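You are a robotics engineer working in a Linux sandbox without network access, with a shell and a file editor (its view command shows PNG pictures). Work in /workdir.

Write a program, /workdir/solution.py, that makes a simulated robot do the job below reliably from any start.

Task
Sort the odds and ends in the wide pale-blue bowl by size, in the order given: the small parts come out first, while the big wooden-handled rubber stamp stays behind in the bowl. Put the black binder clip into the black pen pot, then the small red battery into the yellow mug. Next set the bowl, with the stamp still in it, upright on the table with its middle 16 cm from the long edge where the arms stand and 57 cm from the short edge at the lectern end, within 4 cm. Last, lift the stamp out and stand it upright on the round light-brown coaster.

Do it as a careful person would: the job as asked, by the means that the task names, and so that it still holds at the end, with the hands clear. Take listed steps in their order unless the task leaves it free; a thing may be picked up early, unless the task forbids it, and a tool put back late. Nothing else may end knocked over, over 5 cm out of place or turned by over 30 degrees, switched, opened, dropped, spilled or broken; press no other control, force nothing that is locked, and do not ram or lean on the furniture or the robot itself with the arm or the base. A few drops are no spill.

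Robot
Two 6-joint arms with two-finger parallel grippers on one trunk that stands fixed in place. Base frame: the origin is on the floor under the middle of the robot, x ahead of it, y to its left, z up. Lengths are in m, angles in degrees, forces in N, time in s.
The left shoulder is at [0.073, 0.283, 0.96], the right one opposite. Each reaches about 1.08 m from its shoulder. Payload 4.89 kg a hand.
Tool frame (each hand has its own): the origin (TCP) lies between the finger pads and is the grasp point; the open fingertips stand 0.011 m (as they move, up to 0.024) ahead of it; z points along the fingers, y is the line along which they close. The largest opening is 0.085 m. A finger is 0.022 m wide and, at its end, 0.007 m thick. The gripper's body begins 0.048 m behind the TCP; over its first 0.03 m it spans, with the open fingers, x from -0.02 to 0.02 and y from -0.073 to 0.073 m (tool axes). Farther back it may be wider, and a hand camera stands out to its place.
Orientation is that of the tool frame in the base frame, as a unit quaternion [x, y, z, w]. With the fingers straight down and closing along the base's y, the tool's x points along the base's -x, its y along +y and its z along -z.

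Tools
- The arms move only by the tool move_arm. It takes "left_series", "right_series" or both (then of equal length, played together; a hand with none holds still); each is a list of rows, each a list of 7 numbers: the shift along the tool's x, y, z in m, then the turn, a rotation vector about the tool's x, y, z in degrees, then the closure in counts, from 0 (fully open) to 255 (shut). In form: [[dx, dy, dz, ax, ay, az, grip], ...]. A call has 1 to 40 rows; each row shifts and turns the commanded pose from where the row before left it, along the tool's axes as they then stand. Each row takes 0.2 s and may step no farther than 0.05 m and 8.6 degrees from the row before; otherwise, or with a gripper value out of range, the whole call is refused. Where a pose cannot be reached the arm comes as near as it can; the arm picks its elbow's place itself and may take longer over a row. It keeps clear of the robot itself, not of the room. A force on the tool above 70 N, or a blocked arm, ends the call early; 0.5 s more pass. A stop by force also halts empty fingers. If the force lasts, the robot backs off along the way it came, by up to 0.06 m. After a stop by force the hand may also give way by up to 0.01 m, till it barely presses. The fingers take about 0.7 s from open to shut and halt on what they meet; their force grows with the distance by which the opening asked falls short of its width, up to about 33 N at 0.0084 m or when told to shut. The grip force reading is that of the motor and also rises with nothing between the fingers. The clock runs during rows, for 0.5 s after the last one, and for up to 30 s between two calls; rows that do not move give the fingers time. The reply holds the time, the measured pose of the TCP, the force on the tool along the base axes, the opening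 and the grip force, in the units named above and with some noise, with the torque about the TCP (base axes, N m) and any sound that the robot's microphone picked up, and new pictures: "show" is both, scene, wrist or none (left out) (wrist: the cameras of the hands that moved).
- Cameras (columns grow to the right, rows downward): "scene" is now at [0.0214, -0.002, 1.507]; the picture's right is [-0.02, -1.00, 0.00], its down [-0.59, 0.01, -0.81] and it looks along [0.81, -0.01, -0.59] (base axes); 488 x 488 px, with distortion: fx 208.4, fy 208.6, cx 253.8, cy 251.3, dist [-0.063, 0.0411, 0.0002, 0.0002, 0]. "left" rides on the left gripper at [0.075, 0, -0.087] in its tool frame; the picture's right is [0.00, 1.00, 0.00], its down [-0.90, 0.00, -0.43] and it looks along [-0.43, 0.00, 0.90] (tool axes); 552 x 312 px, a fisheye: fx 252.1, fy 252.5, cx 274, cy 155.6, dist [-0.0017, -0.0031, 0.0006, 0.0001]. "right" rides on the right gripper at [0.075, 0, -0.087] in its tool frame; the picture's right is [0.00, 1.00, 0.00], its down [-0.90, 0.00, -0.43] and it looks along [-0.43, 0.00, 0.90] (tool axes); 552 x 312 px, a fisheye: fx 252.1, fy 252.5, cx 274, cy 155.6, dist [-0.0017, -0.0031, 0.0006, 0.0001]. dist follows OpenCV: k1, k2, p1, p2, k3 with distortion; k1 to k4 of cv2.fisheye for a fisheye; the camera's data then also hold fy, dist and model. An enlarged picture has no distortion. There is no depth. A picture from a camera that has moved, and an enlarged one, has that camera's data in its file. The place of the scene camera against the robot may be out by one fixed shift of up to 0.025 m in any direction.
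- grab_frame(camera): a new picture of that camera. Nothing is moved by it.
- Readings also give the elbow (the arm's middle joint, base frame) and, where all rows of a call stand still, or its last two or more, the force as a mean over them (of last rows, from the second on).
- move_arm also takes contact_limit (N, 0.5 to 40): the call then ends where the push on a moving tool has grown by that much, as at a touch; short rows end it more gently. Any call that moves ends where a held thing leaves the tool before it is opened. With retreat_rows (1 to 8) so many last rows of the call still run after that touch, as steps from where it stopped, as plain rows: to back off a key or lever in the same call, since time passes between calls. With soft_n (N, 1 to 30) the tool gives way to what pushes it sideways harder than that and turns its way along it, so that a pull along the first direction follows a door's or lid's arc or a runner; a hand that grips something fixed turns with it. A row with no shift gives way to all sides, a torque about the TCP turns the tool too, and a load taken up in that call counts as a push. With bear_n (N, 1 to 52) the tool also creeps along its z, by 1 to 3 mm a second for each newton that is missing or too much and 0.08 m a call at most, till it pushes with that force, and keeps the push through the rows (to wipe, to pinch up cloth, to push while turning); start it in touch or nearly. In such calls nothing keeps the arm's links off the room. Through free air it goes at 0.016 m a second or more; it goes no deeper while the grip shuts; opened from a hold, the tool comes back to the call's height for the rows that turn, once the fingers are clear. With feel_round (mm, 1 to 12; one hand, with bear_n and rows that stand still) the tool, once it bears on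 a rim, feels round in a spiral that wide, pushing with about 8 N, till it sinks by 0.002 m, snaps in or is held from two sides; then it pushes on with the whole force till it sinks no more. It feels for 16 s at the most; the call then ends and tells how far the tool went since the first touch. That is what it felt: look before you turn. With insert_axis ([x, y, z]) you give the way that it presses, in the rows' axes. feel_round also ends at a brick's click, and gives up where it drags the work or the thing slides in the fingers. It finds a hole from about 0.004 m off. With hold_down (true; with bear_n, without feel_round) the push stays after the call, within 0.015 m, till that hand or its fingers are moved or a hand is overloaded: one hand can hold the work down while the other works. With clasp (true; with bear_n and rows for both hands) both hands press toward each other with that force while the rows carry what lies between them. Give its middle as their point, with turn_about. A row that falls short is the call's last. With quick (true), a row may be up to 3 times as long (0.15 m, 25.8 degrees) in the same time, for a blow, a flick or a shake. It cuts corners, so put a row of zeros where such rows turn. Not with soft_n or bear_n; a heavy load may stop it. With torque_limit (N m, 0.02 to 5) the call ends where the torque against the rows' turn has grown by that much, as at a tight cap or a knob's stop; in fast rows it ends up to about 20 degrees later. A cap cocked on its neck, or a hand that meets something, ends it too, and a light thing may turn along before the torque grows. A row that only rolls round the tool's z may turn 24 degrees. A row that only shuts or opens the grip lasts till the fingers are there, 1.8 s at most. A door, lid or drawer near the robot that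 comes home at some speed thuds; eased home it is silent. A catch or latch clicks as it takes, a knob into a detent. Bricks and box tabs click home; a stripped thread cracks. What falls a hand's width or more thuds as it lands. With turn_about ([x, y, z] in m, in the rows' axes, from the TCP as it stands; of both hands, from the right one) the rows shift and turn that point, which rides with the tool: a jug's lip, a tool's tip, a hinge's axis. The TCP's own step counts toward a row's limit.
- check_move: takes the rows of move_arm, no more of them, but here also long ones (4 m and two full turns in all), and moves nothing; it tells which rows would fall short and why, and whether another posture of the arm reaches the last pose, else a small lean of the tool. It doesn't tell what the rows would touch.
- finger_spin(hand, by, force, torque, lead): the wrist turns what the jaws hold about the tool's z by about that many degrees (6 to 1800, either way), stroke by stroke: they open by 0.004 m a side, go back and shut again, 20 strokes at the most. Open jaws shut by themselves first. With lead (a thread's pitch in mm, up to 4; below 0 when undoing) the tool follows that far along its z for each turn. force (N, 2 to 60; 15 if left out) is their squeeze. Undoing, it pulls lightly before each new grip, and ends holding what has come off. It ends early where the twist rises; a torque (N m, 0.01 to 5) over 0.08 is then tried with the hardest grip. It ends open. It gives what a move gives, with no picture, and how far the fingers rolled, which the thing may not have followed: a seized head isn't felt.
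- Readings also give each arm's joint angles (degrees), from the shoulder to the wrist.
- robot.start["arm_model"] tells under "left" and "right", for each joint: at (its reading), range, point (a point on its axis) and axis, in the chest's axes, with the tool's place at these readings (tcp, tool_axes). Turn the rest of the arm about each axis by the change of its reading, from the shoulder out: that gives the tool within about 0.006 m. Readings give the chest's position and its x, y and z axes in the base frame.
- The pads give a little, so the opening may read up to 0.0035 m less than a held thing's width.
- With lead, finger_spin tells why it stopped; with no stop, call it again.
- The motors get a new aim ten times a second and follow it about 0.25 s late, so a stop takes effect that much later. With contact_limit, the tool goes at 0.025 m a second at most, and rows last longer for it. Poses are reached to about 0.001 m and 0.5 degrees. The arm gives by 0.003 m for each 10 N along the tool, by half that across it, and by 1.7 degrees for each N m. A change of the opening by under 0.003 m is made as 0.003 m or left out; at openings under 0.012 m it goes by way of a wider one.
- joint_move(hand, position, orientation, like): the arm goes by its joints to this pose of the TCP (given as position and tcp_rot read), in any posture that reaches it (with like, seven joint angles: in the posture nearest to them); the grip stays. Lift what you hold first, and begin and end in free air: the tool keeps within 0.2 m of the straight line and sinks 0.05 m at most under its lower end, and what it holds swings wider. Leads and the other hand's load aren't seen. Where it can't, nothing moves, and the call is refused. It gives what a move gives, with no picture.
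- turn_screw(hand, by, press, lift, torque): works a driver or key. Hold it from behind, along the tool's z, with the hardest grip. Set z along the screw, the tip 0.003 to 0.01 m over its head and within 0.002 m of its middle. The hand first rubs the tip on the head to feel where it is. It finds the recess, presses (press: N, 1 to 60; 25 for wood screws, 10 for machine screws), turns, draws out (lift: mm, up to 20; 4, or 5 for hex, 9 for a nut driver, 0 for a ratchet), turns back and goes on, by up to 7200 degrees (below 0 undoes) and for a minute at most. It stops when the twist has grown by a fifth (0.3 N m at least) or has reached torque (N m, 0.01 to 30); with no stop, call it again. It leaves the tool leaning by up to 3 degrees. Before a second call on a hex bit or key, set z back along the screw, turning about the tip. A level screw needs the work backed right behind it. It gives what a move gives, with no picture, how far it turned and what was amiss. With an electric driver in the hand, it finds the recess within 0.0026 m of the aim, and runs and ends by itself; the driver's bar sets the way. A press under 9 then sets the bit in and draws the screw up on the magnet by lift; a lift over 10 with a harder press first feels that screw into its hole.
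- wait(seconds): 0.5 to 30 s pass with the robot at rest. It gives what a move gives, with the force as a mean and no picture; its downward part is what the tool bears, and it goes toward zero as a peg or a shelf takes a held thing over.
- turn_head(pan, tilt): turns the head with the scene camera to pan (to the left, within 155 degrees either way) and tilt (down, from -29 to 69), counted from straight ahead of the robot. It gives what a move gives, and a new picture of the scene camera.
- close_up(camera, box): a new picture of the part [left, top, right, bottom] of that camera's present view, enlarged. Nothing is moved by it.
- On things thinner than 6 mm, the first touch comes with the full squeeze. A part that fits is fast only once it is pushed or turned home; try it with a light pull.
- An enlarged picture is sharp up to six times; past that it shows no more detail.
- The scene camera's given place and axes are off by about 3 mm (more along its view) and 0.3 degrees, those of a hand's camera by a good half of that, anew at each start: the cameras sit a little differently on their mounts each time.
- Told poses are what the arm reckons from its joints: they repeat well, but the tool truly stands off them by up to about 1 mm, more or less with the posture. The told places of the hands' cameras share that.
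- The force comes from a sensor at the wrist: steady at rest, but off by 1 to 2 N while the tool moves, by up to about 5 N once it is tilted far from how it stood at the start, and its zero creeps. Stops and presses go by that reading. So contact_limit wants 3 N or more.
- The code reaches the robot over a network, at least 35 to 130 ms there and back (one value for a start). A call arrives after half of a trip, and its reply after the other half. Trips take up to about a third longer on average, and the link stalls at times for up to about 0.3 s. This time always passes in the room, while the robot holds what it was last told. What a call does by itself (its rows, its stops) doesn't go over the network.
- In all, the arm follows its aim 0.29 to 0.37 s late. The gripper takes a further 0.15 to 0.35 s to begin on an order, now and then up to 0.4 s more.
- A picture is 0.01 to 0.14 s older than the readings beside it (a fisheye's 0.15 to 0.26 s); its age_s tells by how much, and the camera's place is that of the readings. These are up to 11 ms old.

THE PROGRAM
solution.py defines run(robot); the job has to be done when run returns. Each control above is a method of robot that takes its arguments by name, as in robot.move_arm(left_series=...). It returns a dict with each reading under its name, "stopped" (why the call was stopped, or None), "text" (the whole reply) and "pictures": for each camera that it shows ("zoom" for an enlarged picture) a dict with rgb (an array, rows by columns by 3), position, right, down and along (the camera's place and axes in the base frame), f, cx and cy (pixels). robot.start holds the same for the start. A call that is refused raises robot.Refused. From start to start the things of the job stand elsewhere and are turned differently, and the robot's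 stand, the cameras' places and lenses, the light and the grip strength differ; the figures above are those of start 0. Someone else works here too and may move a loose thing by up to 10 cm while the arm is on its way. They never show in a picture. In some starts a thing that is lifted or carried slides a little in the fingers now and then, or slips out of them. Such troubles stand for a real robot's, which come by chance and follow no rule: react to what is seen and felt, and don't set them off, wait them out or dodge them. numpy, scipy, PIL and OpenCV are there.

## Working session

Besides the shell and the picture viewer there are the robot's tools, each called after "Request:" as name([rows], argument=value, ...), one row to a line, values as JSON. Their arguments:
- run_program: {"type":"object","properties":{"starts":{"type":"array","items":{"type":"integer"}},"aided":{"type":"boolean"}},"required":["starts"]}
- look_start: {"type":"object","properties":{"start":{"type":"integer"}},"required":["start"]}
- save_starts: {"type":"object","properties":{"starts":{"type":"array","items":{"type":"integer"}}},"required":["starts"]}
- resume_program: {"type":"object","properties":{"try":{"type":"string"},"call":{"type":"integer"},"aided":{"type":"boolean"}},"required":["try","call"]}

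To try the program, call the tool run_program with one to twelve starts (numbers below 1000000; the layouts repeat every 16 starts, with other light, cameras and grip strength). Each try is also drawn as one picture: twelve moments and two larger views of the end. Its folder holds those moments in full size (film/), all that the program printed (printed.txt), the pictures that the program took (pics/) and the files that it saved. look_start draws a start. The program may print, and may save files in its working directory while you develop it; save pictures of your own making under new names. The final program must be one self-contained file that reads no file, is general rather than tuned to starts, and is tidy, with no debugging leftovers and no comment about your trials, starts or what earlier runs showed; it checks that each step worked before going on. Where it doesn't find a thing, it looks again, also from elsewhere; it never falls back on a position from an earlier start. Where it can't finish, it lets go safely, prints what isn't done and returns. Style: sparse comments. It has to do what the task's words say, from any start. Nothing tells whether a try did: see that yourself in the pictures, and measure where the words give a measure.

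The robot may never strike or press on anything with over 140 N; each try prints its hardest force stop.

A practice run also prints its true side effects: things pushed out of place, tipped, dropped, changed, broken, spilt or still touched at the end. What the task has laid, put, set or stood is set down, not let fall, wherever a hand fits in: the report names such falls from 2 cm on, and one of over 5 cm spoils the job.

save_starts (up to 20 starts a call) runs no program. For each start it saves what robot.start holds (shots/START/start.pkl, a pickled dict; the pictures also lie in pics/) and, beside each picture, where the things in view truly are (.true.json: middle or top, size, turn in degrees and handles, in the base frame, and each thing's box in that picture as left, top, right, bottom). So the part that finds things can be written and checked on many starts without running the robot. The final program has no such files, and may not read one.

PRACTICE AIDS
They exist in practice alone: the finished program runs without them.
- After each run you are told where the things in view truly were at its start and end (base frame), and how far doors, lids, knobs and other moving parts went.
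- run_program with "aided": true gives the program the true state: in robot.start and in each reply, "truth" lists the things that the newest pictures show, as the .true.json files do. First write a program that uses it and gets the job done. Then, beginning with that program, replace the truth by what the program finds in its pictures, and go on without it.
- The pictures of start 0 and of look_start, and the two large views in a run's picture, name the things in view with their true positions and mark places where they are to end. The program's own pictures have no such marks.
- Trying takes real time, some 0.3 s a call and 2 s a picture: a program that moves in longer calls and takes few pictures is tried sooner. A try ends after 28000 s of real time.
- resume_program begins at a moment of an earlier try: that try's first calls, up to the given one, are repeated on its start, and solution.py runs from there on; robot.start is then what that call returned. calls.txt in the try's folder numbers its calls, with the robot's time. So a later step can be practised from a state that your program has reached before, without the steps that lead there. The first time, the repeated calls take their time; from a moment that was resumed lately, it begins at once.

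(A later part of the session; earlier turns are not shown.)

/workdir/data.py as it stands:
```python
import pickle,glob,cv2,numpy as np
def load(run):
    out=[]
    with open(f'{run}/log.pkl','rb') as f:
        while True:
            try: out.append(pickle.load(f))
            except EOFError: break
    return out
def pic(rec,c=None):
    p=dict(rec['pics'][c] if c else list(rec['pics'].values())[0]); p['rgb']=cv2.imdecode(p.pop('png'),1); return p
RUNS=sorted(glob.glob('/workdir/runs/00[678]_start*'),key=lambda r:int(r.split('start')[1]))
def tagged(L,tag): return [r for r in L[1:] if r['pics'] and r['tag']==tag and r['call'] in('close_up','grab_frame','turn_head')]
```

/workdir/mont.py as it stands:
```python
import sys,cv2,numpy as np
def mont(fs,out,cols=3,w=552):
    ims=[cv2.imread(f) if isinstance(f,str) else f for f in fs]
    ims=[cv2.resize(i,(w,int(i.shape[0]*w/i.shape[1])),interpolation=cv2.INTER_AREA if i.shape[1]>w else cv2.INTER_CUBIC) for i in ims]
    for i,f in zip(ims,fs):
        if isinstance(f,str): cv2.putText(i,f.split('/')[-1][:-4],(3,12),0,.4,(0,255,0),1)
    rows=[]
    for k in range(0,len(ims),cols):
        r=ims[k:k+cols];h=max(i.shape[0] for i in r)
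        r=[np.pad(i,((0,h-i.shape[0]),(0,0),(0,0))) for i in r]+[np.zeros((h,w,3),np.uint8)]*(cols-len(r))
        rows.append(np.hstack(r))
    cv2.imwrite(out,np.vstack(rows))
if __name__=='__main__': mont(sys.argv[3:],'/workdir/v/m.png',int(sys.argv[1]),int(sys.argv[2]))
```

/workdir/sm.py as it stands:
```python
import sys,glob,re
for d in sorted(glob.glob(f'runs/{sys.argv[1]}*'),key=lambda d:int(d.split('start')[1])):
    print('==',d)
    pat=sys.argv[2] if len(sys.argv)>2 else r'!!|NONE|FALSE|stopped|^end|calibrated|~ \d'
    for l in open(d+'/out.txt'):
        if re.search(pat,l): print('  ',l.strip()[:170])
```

Request:
run_program(starts=[0,1,3,6,7,8], aided=true)

```text
start 0: the program ran to its end; ended at 907 s after 347 calls; force stops 0; side effects: stamp tipped; stamp was dropped, not set down; rubber stamp was let fall 8 cm into its place; picture: runs/015_start0/film.png
truly, at the start (base frame, m): binder clip middle [0.85, 0.038, 0.762], turned -1.0 degrees; pen pot middle [0.936, 0.173, 0.799], turned -68.0 degrees; rechargeable cell middle [0.841, -0.016, 0.761], turned 0.0 degrees; mug middle [0.743, -0.335, 0.797], turned -32.0 degrees; rinsing bowl middle [0.85, 0.0, 0.783], turned 0.0 degrees; meeting table top [0.94, -0.243, 0.75], turned 0.0 degrees; rubber stamp middle [0.881, -0.005, 0.792], turned 0.0 degrees; coaster middle [1.028, 0.041, 0.753], turned -114.0 degrees; water glass middle [0.71, 0.43, 0.81], turned 0.0 degrees; agenda middle [0.71, 0.582, 0.75], its own corners [[0.612, 0.499, 0.751], [0.821, 0.517, 0.75], [0.808, 0.665, 0.75], [0.599, 0.647, 0.75]], 100% lying open; sugar sachet middle [0.865, 0.525, 0.752], turned -35.0 degrees
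truly, at the end (base frame, m): binder clip middle [0.95, 0.163, 0.779], turned -117.0 degrees; pen pot middle [0.937, 0.174, 0.799], turned -68.0 degrees; rechargeable cell middle [0.729, -0.325, 0.764], turned -31.0 degrees; mug middle [0.743, -0.335, 0.797], turned -32.0 degrees; rinsing bowl middle [0.744, 0.211, 0.783], turned -8.0 degrees; meeting table top [0.94, -0.243, 0.75], turned 0.0 degrees; rubber stamp middle [1.131, 0.059, 0.765], turned -141.0 degrees; coaster middle [1.031, 0.04, 0.753], turned -114.0 degrees; water glass middle [0.71, 0.43, 0.81], turned 0.0 degrees
truly, parts that move: phone stopwatch key slides from 0 (shut) to 1 (open) mm: -0 at the start, -0 to -0 on the way, -0 at the end; speech length dial turns from 0 (shut) to 180 (open) degrees: 0 at the start, 0 to 0 on the way, 0 at the end; timer power switch slides from 0 (shut) to 12 (open) mm: 0 at the start, 0 to 0 on the way, 0 at the end; reset key slides from 0 (shut) to 2 (open) mm: -0 at the start, -0 to -0 on the way, -0 at the end; start and stop key slides from 0 (shut) to 2 (open) mm: -0 at the start, -0 to -0 on the way, -0 at the end; orange microphone switch slides from 0 (shut) to 10 (open) mm: -0 at the start, -0 to -0 on the way, -0 at the end; bell plunger slides from 0 (shut) to 6 (open) mm: -0 at the start, -0 to -0 on the way, -0 at the end; ink pad lid turns from 0 (shut) to 175 (open) degrees: 175 at the start, 175 to 175 on the way, 175 at the end
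Stopped: the stamp is not to be seen.
Not done: the stamp does not stand on the coaster.

start 1: the program ran to its end; ended at 486 s after 199 calls; force stops 0; side effects: none; picture: runs/015_start1/film.png
truly, at the start (base frame, m): binder clip middle [0.85, 0.038, 0.762], turned -1.0 degrees; pen pot middle [0.936, 0.223, 0.799], turned -140.0 degrees; rechargeable cell middle [0.841, -0.016, 0.761], turned 0.0 degrees; mug middle [0.777, -0.301, 0.797], turned -142.0 degrees; rinsing bowl middle [0.85, 0.0, 0.783], turned 0.0 degrees; meeting table top [0.94, -0.243, 0.75], turned 0.0 degrees; rubber stamp middle [0.881, -0.005, 0.792], turned 0.0 degrees; coaster middle [1.032, 0.036, 0.753], turned 173.0 degrees; water glass middle [0.71, 0.43, 0.81], turned 0.0 degrees
truly, at the end (base frame, m): binder clip middle [0.926, 0.224, 0.762], turned 121.0 degrees; pen pot middle [0.932, 0.228, 0.799], turned -143.0 degrees; mug middle [0.777, -0.301, 0.797], turned -142.0 degrees; rinsing bowl middle [0.738, 0.209, 0.783], turned 0.0 degrees; meeting table top [0.94, -0.243, 0.75], turned 0.0 degrees; rubber stamp middle [1.035, 0.029, 0.794], turned 30.0 degrees; coaster middle [1.035, 0.032, 0.753], turned 174.0 degrees; water glass middle [0.71, 0.43, 0.81], turned 0.0 degrees
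truly, parts that move: phone stopwatch key slides from 0 (shut) to 1 (open) mm: -0 at the start, -0 to -0 on the way, -0 at the end; speech length dial turns from 0 (shut) to 180 (open) degrees: 0 at the start, 0 to 0 on the way, 0 at the end; start and stop key slides from 0 (shut) to 2 (open) mm: -0 at the start, -0 to -0 on the way, -0 at the end; timer power switch slides from 0 (shut) to 12 (open) mm: 0 at the start, 0 to 0 on the way, 0 at the end; reset key slides from 0 (shut) to 2 (open) mm: -0 at the start, -0 to -0 on the way, -0 at the end
All done.

start 3: the program ran to its end; ended at 486 s after 203 calls; force stops 0; side effects: none; picture: runs/015_start3/film.png
truly, at the start (base frame, m): binder clip middle [0.75, 0.138, 0.762], turned -1.0 degrees; pen pot middle [0.837, 0.418, 0.799], turned 93.0 degrees; rechargeable cell middle [0.741, 0.084, 0.761], turned 0.0 degrees; mug middle [0.669, -0.093, 0.797], turned -98.0 degrees; rinsing bowl middle [0.75, 0.1, 0.783], turned 0.0 degrees; meeting table top [0.84, -0.143, 0.75], turned 0.0 degrees; rubber stamp middle [0.781, 0.095, 0.792], turned 0.0 degrees; coaster middle [0.931, 0.188, 0.753], turned -173.0 degrees; tall glass middle [0.83, -0.15, 0.825], turned 0.0 degrees; water glass middle [0.61, 0.53, 0.81], turned 0.0 degrees
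truly, at the end (base frame, m): binder clip middle [0.837, 0.415, 0.762], turned 145.0 degrees; pen pot middle [0.836, 0.42, 0.799], turned 94.0 degrees; rechargeable cell middle [0.68, -0.082, 0.764], turned -46.0 degrees; mug middle [0.669, -0.093, 0.797], turned -98.0 degrees; rinsing bowl middle [0.642, 0.313, 0.783], turned 6.0 degrees; meeting table top [0.84, -0.143, 0.75], turned 0.0 degrees; rubber stamp middle [0.933, 0.188, 0.794], turned 119.0 degrees; coaster middle [0.931, 0.188, 0.753], turned -173.0 degrees; water glass middle [0.61, 0.53, 0.81], turned 0.0 degrees; agenda middle [0.61, 0.682, 0.75], its own corners [[0.512, 0.599, 0.751], [0.721, 0.617, 0.75], [0.708, 0.765, 0.75], [0.499, 0.747, 0.75]], 100% lying open
truly, parts that move: bell plunger slides from 0 (shut) to 6 (open) mm: -0 at the start, -0 to -0 on the way, -0 at the end; phone stopwatch key slides from 0 (shut) to 1 (open) mm: -0 at the start, -0 to -0 on the way, -0 at the end; speech length dial turns from 0 (shut) to 180 (open) degrees: 0 at the start, 0 to 0 on the way, 0 at the end; start and stop key slides from 0 (shut) to 2 (open) mm: -0 at the start, -0 to -0 on the way, -0 at the end; timer power switch slides from 0 (shut) to 12 (open) mm: 0 at the start, 0 to 0 on the way, 0 at the end; reset key slides from 0 (shut) to 2 (open) mm: -0 at the start, -0 to -0 on the way, -0 at the end
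All done.

start 6: the program ran to its end; ended at 523 s after 218 calls; force stops 0; side effects: none; picture: runs/015_start6/film.png
truly, at the start (base frame, m): binder clip middle [0.85, 0.088, 0.762], turned -1.0 degrees; pen pot middle [0.92, 0.419, 0.799], turned 22.0 degrees; rechargeable cell middle [0.841, 0.034, 0.761], turned 0.0 degrees; mug middle [0.634, -0.315, 0.797], turned -11.0 degrees; rinsing bowl middle [0.85, 0.05, 0.783], turned 0.0 degrees; meeting table top [0.94, -0.192, 0.75], turned 0.0 degrees; rubber stamp middle [0.881, 0.045, 0.792], turned 0.0 degrees; coaster middle [1.021, 0.105, 0.753], turned -41.0 degrees; water glass middle [0.71, 0.48, 0.81], turned 0.0 degrees
truly, at the end (base frame, m): binder clip middle [0.833, 0.457, 0.762], turned 38.0 degrees; pen pot middle [0.836, 0.45, 0.799], turned 22.0 degrees; mug middle [0.634, -0.315, 0.797], turned -11.0 degrees; rinsing bowl middle [0.741, 0.259, 0.783], turned -12.0 degrees; meeting table top [0.94, -0.192, 0.75], turned 0.0 degrees; rubber stamp middle [1.02, 0.103, 0.794], turned -70.0 degrees; coaster middle [1.021, 0.105, 0.753], turned -41.0 degrees; water glass middle [0.71, 0.48, 0.81], turned 0.0 degrees
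truly, parts that move: phone stopwatch key slides from 0 (shut) to 1 (open) mm: -0 at the start, -0 to -0 on the way, -0 at the end; speech length dial turns from 0 (shut) to 180 (open) degrees: 0 at the start, 0 to 0 on the way, 0 at the end; timer power switch slides from 0 (shut) to 12 (open) mm: 0 at the start, 0 to 0 on the way, 0 at the end; start and stop key slides from 0 (shut) to 2 (open) mm: -0 at the start, -0 to -0 on the way, -0 at the end; reset key slides from 0 (shut) to 2 (open) mm: -0 at the start, -0 to -0 on the way, -0 at the end
All done.

start 7: the program ran to its end; ended at 542 s after 217 calls; force stops 0; side effects: none; picture: runs/015_start7/film.png
truly, at the start (base frame, m): binder clip middle [0.8, 0.138, 0.762], turned -1.0 degrees; pen pot middle [0.82, 0.5, 0.799], turned -177.0 degrees; rechargeable cell middle [0.791, 0.084, 0.761], turned 0.0 degrees; mug middle [0.646, -0.073, 0.797], turned 50.0 degrees; rinsing bowl middle [0.8, 0.1, 0.783], turned 0.0 degrees; meeting table top [0.89, -0.143, 0.75], turned 0.0 degrees; rubber stamp middle [0.831, 0.095, 0.792], turned 0.0 degrees; coaster middle [0.991, 0.202, 0.753], turned -88.0 degrees; water glass middle [0.66, 0.53, 0.81], turned 0.0 degrees; tall glass middle [0.88, -0.15, 0.825], turned 0.0 degrees
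truly, at the end (base frame, m): binder clip middle [0.815, 0.498, 0.762], turned 43.0 degrees; pen pot middle [0.821, 0.498, 0.799], turned -178.0 degrees; mug middle [0.646, -0.073, 0.797], turned 50.0 degrees; rinsing bowl middle [0.699, 0.302, 0.783], turned 0.0 degrees; meeting table top [0.89, -0.143, 0.75], turned 0.0 degrees; rubber stamp middle [0.991, 0.201, 0.794], turned 180.0 degrees; coaster middle [0.991, 0.202, 0.753], turned -88.0 degrees; water glass middle [0.66, 0.53, 0.81], turned 0.0 degrees
truly, parts that move: bell plunger slides from 0 (shut) to 6 (open) mm: -0 at the start, -0 to -0 on the way, -0 at the end; phone stopwatch key slides from 0 (shut) to 1 (open) mm: -0 at the start, -0 to -0 on the way, -0 at the end; speech length dial turns from 0 (shut) to 180 (open) degrees: 0 at the start, 0 to 0 on the way, 0 at the end; start and stop key slides from 0 (shut) to 2 (open) mm: -0 at the start, -0 to -0 on the way, -0 at the end; timer power switch slides from 0 (shut) to 12 (open) mm: 0 at the start, 0 to 0 on the way, 0 at the end
All done.

start 8: the program ran to its end; ended at 515 s after 215 calls; force stops 0; side effects: none; picture: runs/015_start8/film.png
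truly, at the start (base frame, m): binder clip middle [0.85, 0.138, 0.762], turned -1.0 degrees; pen pot middle [0.933, 0.262, 0.799], turned 176.0 degrees; rechargeable cell middle [0.841, 0.084, 0.761], turned 0.0 degrees; mug middle [0.749, -0.347, 0.797], turned -110.0 degrees; rinsing bowl middle [0.85, 0.1, 0.783], turned 0.0 degrees; meeting table top [0.94, -0.143, 0.75], turned 0.0 degrees; rubber stamp middle [0.881, 0.095, 0.792], turned 0.0 degrees; coaster middle [1.04, 0.105, 0.753], turned 0.0 degrees; water glass middle [0.71, 0.53, 0.81], turned 0.0 degrees
truly, at the end (base frame, m): binder clip middle [0.941, 0.249, 0.779], turned 30.0 degrees; pen pot middle [0.933, 0.263, 0.799], turned 176.0 degrees; rechargeable cell middle [0.754, -0.332, 0.764], turned -30.0 degrees; mug middle [0.749, -0.347, 0.797], turned -110.0 degrees; rinsing bowl middle [0.74, 0.312, 0.783], turned -5.0 degrees; meeting table top [0.94, -0.143, 0.75], turned 0.0 degrees; rubber stamp middle [1.04, 0.106, 0.794], turned 80.0 degrees; coaster middle [1.04, 0.105, 0.753], turned 0.0 degrees; water glass middle [0.71, 0.53, 0.81], turned 0.0 degrees
truly, parts that move: phone stopwatch key slides from 0 (shut) to 1 (open) mm: -0 at the start, -0 to -0 on the way, -0 at the end; speech length dial turns from 0 (shut) to 180 (open) degrees: 0 at the start, 0 to 0 on the way, 0 at the end; start and stop key slides from 0 (shut) to 2 (open) mm: -0 at the start, -0 to -0 on the way, -0 at the end; orange microphone switch slides from 0 (shut) to 10 (open) mm: -0 at the start, -0 to -0 on the way, -0 at the end; timer power switch slides from 0 (shut) to 12 (open) mm: 0 at the start, 0 to 0 on the way, 0 at the end; bell plunger slides from 0 (shut) to 6 (open) mm: -0 at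 the start, -0 to -0 on the way, -0 at the end; reset key slides from 0 (shut) to 2 (open) mm: -0 at the start, -0 to -0 on the way, -0 at the end
All done.
```

```bash
cd /workdir && echo == 6; grep -n -B8 -A14 'truth pot' runs/015_start6/out.txt | cut -c1-150 | head -50; echo == 0;  awk '/FAULT drop stamp/{f=1} f' runs/015_start0/out.txt | grep -v 'stamp NO\|find_round\|bowl ok' | cut -c1-150 | head -50; python sm.py 015 'drag|NONE|!! (take|drag)|FALSE|left the'
```

```text
== 6
37- 36.7 #17 take clip
38- 48.6 #19 unmoved left
39-       20 clip ok  0.62 0.95 [0.849, 0.072, 0.762] tilt 0 err [-1.2, -1.2, 0.5]
40-    shut 0.032
41-   ~ truth clip [0.849, 0.087, 0.762] -> [0.848, 0.094, 0.859] -1.0 1 call 23
42- 58.9 #23 deliver clip
43-   FAULT drop clip 12 21
44-   ~ truth clip [0.848, 0.094, 0.859] -> [0.869, 0.361, 0.758] 35.0 0 call 24
45:   ~ truth pot [0.92, 0.419, 0.799] -> [0.838, 0.452, 0.799] 21.0 0 call 24
46-   ~ 24 heard: thud
47-   !! deliver clip Lost 
48- 62.8 #24 fell clip
49- 62.8 #24 back_off 
50-       28 clip ok  0.53 1.00 [0.877, 0.347, 0.763] tilt 101 err [9.7, -16.0, 19.3]
51- 67.9 #28 look_at left clip
52-       32 clip ok  0.67 0.72 [0.876, 0.35, 0.761] tilt 2 err [-0.8, 0.6, 3.1]
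53-    -> choose clip pot left score 5.6/-1.1 at [0.878, 0.343, 0.779] z [-0.1, 0.34, -0.94] w 0.032 cpu 0.7
54- 73.8 #32 take clip
55- 81.7 #34 unmoved left
56-       35 clip ok  0.47 0.98 [0.875, 0.349, 0.761] tilt 2 err [-2.0, 0.4, 3.1]
57-    shut 0.0328
58-   ~ truth clip [0.869, 0.362, 0.759] -> [0.873, 0.351, 0.758] 37.0 0 call 38
59-   ~ stopped 38 stopped in row 7 (left hand): the held thing left the tool; the commanded pose is now the measured one
== 0
   FAULT drop stamp 15 21
   ~ truth stamp [0.773, 0.2, 0.87] -> [1.131, 0.059, 0.765] -141.0 90 call 218
   ~ truth coaster [1.028, 0.041, 0.753] -> [1.031, 0.04, 0.753] -114.0 0 call 218
   !! deliver stamp Lost 
520.5 #218 fell stamp
520.5 #218 back_off 
       222 coaster ok  0.82 0.99 [1.032, 0.039, 0.75]  err [1.3, -1.0]
525.9 #222 look_at left stamp
       226 stamp ok  0.16 0.86 [1.147, 0.058, 0.764] tilt 32 err [-2.7, -9.0, 31.3]
       230 stamp ok  0.60 0.84 [1.11, 0.088, 0.765] tilt 88 err [2.6, -0.9, 0.9]
    -> choose stamp spare NONE cpu 0.0
543.2 #230 back_off 
       232 stamp ok  0.31 0.56 [1.061, -0.093, 0.75] tilt 0 err [-70.1, -151.8, 23.5]
568.4 #232 look_at left stamp
       236 stamp ok  0.20 0.52 [1.2, -0.069, 0.765] tilt 90 err [40.7, -154.7, 0.0]
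577.8 #236 look_at left stamp
       240 stamp ok  0.18 0.78 [1.204, -0.131, 0.781] tilt 55 err [42.5, -181.8, 38.2]
       246 coaster ok  0.86 0.99 [1.032, 0.039, 0.75]  err [1.3, -1.2]
602.3 #246 look_at left stamp
610.0 #250 look_into_bowl left
       256 stamp ok  0.25 0.63 [1.059, -0.105, 0.75] tilt 0 err [-72.4, -163.7, 23.5]
623.2 #256 look_at left stamp
       260 stamp ok  0.16 0.61 [1.062, -0.042, 0.765] tilt 90 err [-61.1, -138.3, 0.0]
   ~ truth battery [0.729, -0.325, 0.764] -> [1.07, -0.766, 0.775] -90.0 90 call 314
   ~ truth battery [1.07, -0.766, 0.775] -> [0.729, -0.325, 0.764] -31.0 90 call 315
   ~ truth battery [0.729, -0.325, 0.764] -> [1.07, -0.766, 0.775] -90.0 90 call 315
   ~ truth battery [1.07, -0.766, 0.775] -> [0.729, -0.325, 0.764] -31.0 90 call 316
   ~ truth battery [0.729, -0.325, 0.764] -> [1.07, -0.766, 0.775] -90.0 90 call 336
   ~ truth battery [1.07, -0.766, 0.775] -> [0.729, -0.325, 0.764] -31.0 90 call 337
   ~ truth battery [0.729, -0.325, 0.764] -> [1.07, -0.766, 0.775] -90.0 90 call 337
   ~ truth battery [1.07, -0.766, 0.775] -> [0.729, -0.325, 0.764] -31.0 90 call 338
   ~ truth battery [0.729, -0.325, 0.764] -> [1.07, -0.766, 0.775] -90.0 90 call 338
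   ~ truth battery [1.07, -0.766, 0.775] -> [0.729, -0.325, 0.764] -31.0 90 call 339
   ~ truth battery [0.729, -0.325, 0.764] -> [1.07, -0.766, 0.775] -90.0 90 call 339
   ~ truth battery [1.07, -0.766, 0.775] -> [0.729, -0.325, 0.764] -31.0 90 call 340
       341 stamp ok  0.20 0.51 [0.683, -0.835, 0.75] tilt 0 err [-448.4, -894.4, 23.5]
892.4 #341 look_at right stamp
   ~ truth battery [0.729, -0.325, 0.764] -> [1.07, -0.766, 0.775] -90.0 90 call 344
   ~ truth battery [1.07, -0.766, 0.775] -> [0.729, -0.325, 0.764] -31.0 90 call 345
   ~ truth battery [0.729, -0.325, 0.764] -> [1.07, -0.766, 0.775] -90.0 90 call 345
899.1 #345 back_off 
   ~ truth battery [1.07, -0.766, 0.775] -> [0.729, -0.325, 0.764] -31.0 90 call 346
end t 907.0 calls 347 cpu 176
== runs/015_start0
   -> choose clip pot NONE cpu 0.2
   -> choose clip bowl NONE cpu 0.5
   -> choose drag clip left score 6.8/19.7 z [0.12, 0.07, -0.99] by [-47.0, 17.1, 0.0] cpu 5.0
   101.4 #46 drag clip
   -> choose clip pot NONE cpu 0.2
   -> choose clip bowl NONE cpu 0.5
   -> choose drag clip left score 6.3/18.5 z [0.15, 0.24, -0.96] by [-28.2, -10.3, 0.0] cpu 5.3
   138.3 #60 drag clip
   -> choose clip pot NONE cpu 0.3
   -> choose clip bowl NONE cpu 0.6
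   -> choose drag clip left score 6.9/18.4 z [0.0, 0.0, -1.0] by [-28.2, 10.3, 0.0] cpu 5.8
   170.8 #74 drag clip
   -> choose clip pot NONE cpu 0.2
   -> choose clip bowl NONE cpu 0.5
   -> choose drag clip left score 6.6/18.0 z [0.26, -0.08, -0.96] by [-28.2, 10.3, 0.0] cpu 5.3
   206.1 #88 drag clip
   -> choose clip pot NONE cpu 0.2
   -> choose clip bowl NONE cpu 0.5
   -> choose drag clip left score 6.9/18.6 z [0.0, 0.0, -1.0] by [-30.0, 0.0, 0.0] cpu 5.7
   242.5 #102 drag clip
   -> choose stamp spare NONE cpu 0.0
== runs/015_start1
== runs/015_start3
   -> choose clip pot NONE cpu 0.3
   -> choose clip bowl NONE cpu 0.8
   -> choose drag clip left score 6.8/20.3 z [0.07, 0.12, -0.99] by [5.2, -29.5, 0.0] cpu 5.4
   82.3 #38 drag clip
== runs/015_start6
   ~ stopped 38 stopped in row 7 (left hand): the held thing left the tool; the commanded pose is now the measured one
   !! take clip Lost
   -> unmoved left FALSE cpu 0.1
== runs/015_start7
   !! take clip Setback
   ~ stopped 73 stopped in row 7 (left hand): the held thing left the tool; the commanded pose is now the measured one
   !! take battery Lost
   -> choose drag battery left score 6.1/15.2 z [-0.03, -0.37, -0.93] by [2.6, 14.8, 0.0] cpu 7.6
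   180.1 #80 drag battery
   -> choose drag battery left score 6.8/11.1 z [-0.07, -0.06, -1.0] by [2.6, 14.8, 0.0] cpu 8.7
   216.6 #92 drag battery
== runs/015_start8
   ~ stopped 78 stopped in row 6 (right hand): the held thing left the tool; the commanded pose is now the measured one
   !! take battery Lost
```

```bash
cd /workdir && grep -A8 'choose drag' runs/015_start0/out.txt runs/015_start3/out.txt runs/015_start7/out.txt -h | grep 'choose drag\|truth\|stopped\| ok ' | cut -c1-130; python - <<'E'
from vis import *
for run,a in (('015_start0',46),('015_start0',60),('015_start0',74),('015_start0',102),('015_start3',38),('015_start7',80),('015_start7',92)):
    L=load('runs/'+run); print(run)
    for r in L[a+2:a+9]:
        if r['call']=='move_arm' and r['tag'].startswith('drag'):
            q=r['reply']; h='left'; print('  ',r['n'],np.array(q[h+'_position'])*1e3,q[h+'_ft_force'],q[h+'_finger_gap'],r['kw'].get('contact_limit'),(q['stopped'] or '')[:20])
E
```

```text
    -> choose drag clip left score 6.8/19.7 z [0.12, 0.07, -0.99] by [-47.0, 17.1, 0.0] cpu 5.0
       49 clip ok  0.59 0.59 [0.889, 0.134, 0.758] tilt 0 err [-0.1, 1.0, 6.5]
   ~ stopped 50 stopped in row 10 (left hand): the force on the tool changed by as much as was asked; the commanded pose now l
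       56 clip ok  0.60 0.79 [0.887, 0.132, 0.758] tilt 0 err [-1.6, -1.3, 6.5]
       60 clip ok  0.56 0.70 [0.889, 0.134, 0.758] tilt 0 err [-0.2, 0.3, 6.5]
    -> choose drag clip left score 6.3/18.5 z [0.15, 0.24, -0.96] by [-28.2, -10.3, 0.0] cpu 5.3
       63 clip ok  0.58 0.62 [0.89, 0.134, 0.758] tilt 0 err [0.2, 0.6, 6.5]
   ~ stopped 64 stopped in row 10 (left hand): the force on the tool changed by as much as was asked; the commanded pose now l
   ~ truth clip [0.882, 0.146, 0.752] -> [0.872, 0.143, 0.752] -151.0 166 call 66
       70 clip ok  0.56 0.87 [0.878, 0.127, 0.763] tilt 101 err [7.8, -18.4, 25.3]
    -> choose drag clip left score 6.9/18.4 z [0.0, 0.0, -1.0] by [-28.2, 10.3, 0.0] cpu 5.8
       77 clip ok  0.63 0.63 [0.879, 0.13, 0.758] tilt 0 err [-0.2, 0.2, 6.5]
   ~ stopped 78 stopped in row 9 (left hand): the force on the tool changed by as much as was asked; the commanded pose now li
       84 clip ok  0.58 0.83 [0.879, 0.129, 0.758] tilt 0 err [-0.1, -1.3, 6.5]
       88 clip ok  0.64 0.68 [0.879, 0.13, 0.758] tilt 0 err [-0.1, -0.0, 6.5]
    -> choose drag clip left score 6.6/18.0 z [0.26, -0.08, -0.96] by [-28.2, 10.3, 0.0] cpu 5.3
       91 clip ok  0.71 0.57 [0.879, 0.13, 0.758] tilt 0 err [-0.1, -0.3, 6.5]
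   ~ stopped 92 stopped in row 10 (left hand): the force on the tool changed by as much as was asked; the commanded pose now l
       98 clip ok  0.59 0.78 [0.879, 0.129, 0.758] tilt 0 err [0.3, -0.4, 6.5]
       102 clip ok  0.59 0.73 [0.88, 0.13, 0.758] tilt 0 err [1.2, 1.1, 6.5]
    -> choose drag clip left score 6.9/18.6 z [0.0, 0.0, -1.0] by [-30.0, 0.0, 0.0] cpu 5.7
       105 clip ok  0.64 0.64 [0.88, 0.13, 0.758] tilt 0 err [0.9, 1.3, 6.5]
   ~ stopped 106 stopped in row 9 (left hand): the force on the tool changed by as much as was asked; the commanded pose now li
   ~ truth clip [0.872, 0.144, 0.752] -> [0.854, 0.15, 0.752] -152.0 166 call 108
       112 clip ok  0.60 0.91 [0.86, 0.136, 0.763] tilt 101 err [6.1, -11.6, 25.3]
    -> choose drag clip left score 6.8/20.3 z [0.07, 0.12, -0.99] by [5.2, -29.5, 0.0] cpu 5.4
       41 clip ok  0.57 0.97 [0.824, 0.357, 0.761] tilt 1 err [-1.1, -0.1, 3.2]
   ~ stopped 42 stopped in row 9 (left hand): the force on the tool changed by as much as was asked; the commanded pose now li
   ~ truth clip [0.813, 0.364, 0.758] -> [0.818, 0.335, 0.758] 58.0 0 call 44
       48 clip ok  0.57 0.99 [0.831, 0.328, 0.758] tilt 0 err [1.3, 2.4, 0.5]
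    -> choose drag battery left score 6.1/15.2 z [-0.03, -0.37, -0.93] by [2.6, 14.8, 0.0] cpu 7.6
       83 battery ok  0.51 0.54 [0.77, 0.064, 0.761] tilt 0 err [1.7, 0.6, 0.2]
   ~ stopped 84 stopped in row 10 (left hand): the force on the tool changed by as much as was asked; the commanded pose now l
   ~ truth battery [0.768, 0.063, 0.761] -> [0.766, 0.074, 0.761] -141.0 90 call 86
    -> choose drag battery left score 6.8/11.1 z [-0.07, -0.06, -1.0] by [2.6, 14.8, 0.0] cpu 8.7
       95 battery ok  0.56 0.61 [0.767, 0.075, 0.761] tilt 0 err [1.3, 0.9, 0.2]
   ~ stopped 96 stopped in row 9 (left hand): the force on the tool changed by as much as was asked; the commanded pose now li
   ~ truth battery [0.766, 0.074, 0.761] -> [0.77, 0.088, 0.761] -140.0 90 call 98
015_start0
   48 [875.7 126.1 880.3] [-0.6, -0.4, 0.3] 0.0073 None 
   50 [886.7 132.7 791.6] [-1.2, -0.6, 1.3] 0.0073 3.0 stopped in row 10 (l
   51 [886.7 132.7 791.5] [-1.0, -0.5, 3.0] 0.0073 None 
   52 [839.9 150.1 790.7] [0.6, 0.4, 1.1] 0.0073 10.0 
015_start0
   62 [869.6 102.4 880.7] [-0.2, 0.2, -0.2] 0.0085 None 
   64 [884.4 125.3 790.9] [-1.1, 0.5, 3.0] 0.0085 3.0 stopped in row 10 (l
   65 [884.3 125.1 790.8] [-0.7, 0.3, 3.4] 0.0085 None 
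   66 [856.1 115.1 790. ] [0.1, 0.3, 0.1] 0.0085 10.0 
015_start0
   76 [878.5 129.8 879.5] [-0.4, 0.3, 0.8] 0.0085 None 
   78 [878.4 129.7 790.7] [0.0, 0.5, 1.6] 0.0085 3.0 stopped in row 9 (le
   79 [878.3 129.7 790.7] [0.0, 0.3, 3.1] 0.0085 None 
   80 [850.6 140.2 789.9] [0.4, 0.1, -0.8] 0.0085 10.0 
015_start0
   104 [880.1 130.1 879.7] [-0.2, 0.4, 0.7] 0.0088 None 
   106 [880.3 130.2 790.5] [0.2, 0.7, 1.5] 0.0088 3.0 stopped in row 9 (le
   107 [880.3 130.2 790.4] [0.1, 0.8, 3.2] 0.0088 None 
   108 [850.1 130.  790.1] [1.3, 1.1, 3.0] 0.0088 10.0 
015_start3
   40 [816.5 344.9 880.3] [-0.6, 0.0, 0.3] 0.0075 None 
   42 [822.9 356.  791.5] [-0.7, 0.1, 1.2] 0.0075 3.0 stopped in row 9 (le
   43 [822.8 355.9 791.4] [-0.2, 0.1, 3.1] 0.0075 None 
   44 [828.2 326.5 791.4] [-0.6, 1.1, 3.8] 0.0075 10.0 
015_start7
   82 [774.2 111.2 881.5] [-0.2, -0.4, -0.1] 0.0076 None 
   84 [771.2  75.5 792.5] [-0.8, -0.7, 1.3] 0.008 3.0 stopped in row 10 (l
   85 [771.2  75.7 792.4] [-1.0, -0.5, 2.5] 0.008 None 
   86 [774.   90.8 791.6] [0.1, -1.0, 0.7] 0.008 10.0 
015_start7
   94 [775.8  82.2 879.6] [-0.7, 0.5, -1.0] 0.0084 None 
   96 [769.1  76.2 791. ] [-0.6, 0.6, -0.1] 0.0088 3.0 stopped in row 9 (le
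   97 [769.1  76.1 790.7] [-0.8, 0.4, 1.6] 0.0088 None 
   98 [771.5  91.5 790.2] [-0.6, -0.4, -0.5] 0.0088 10.0 
```

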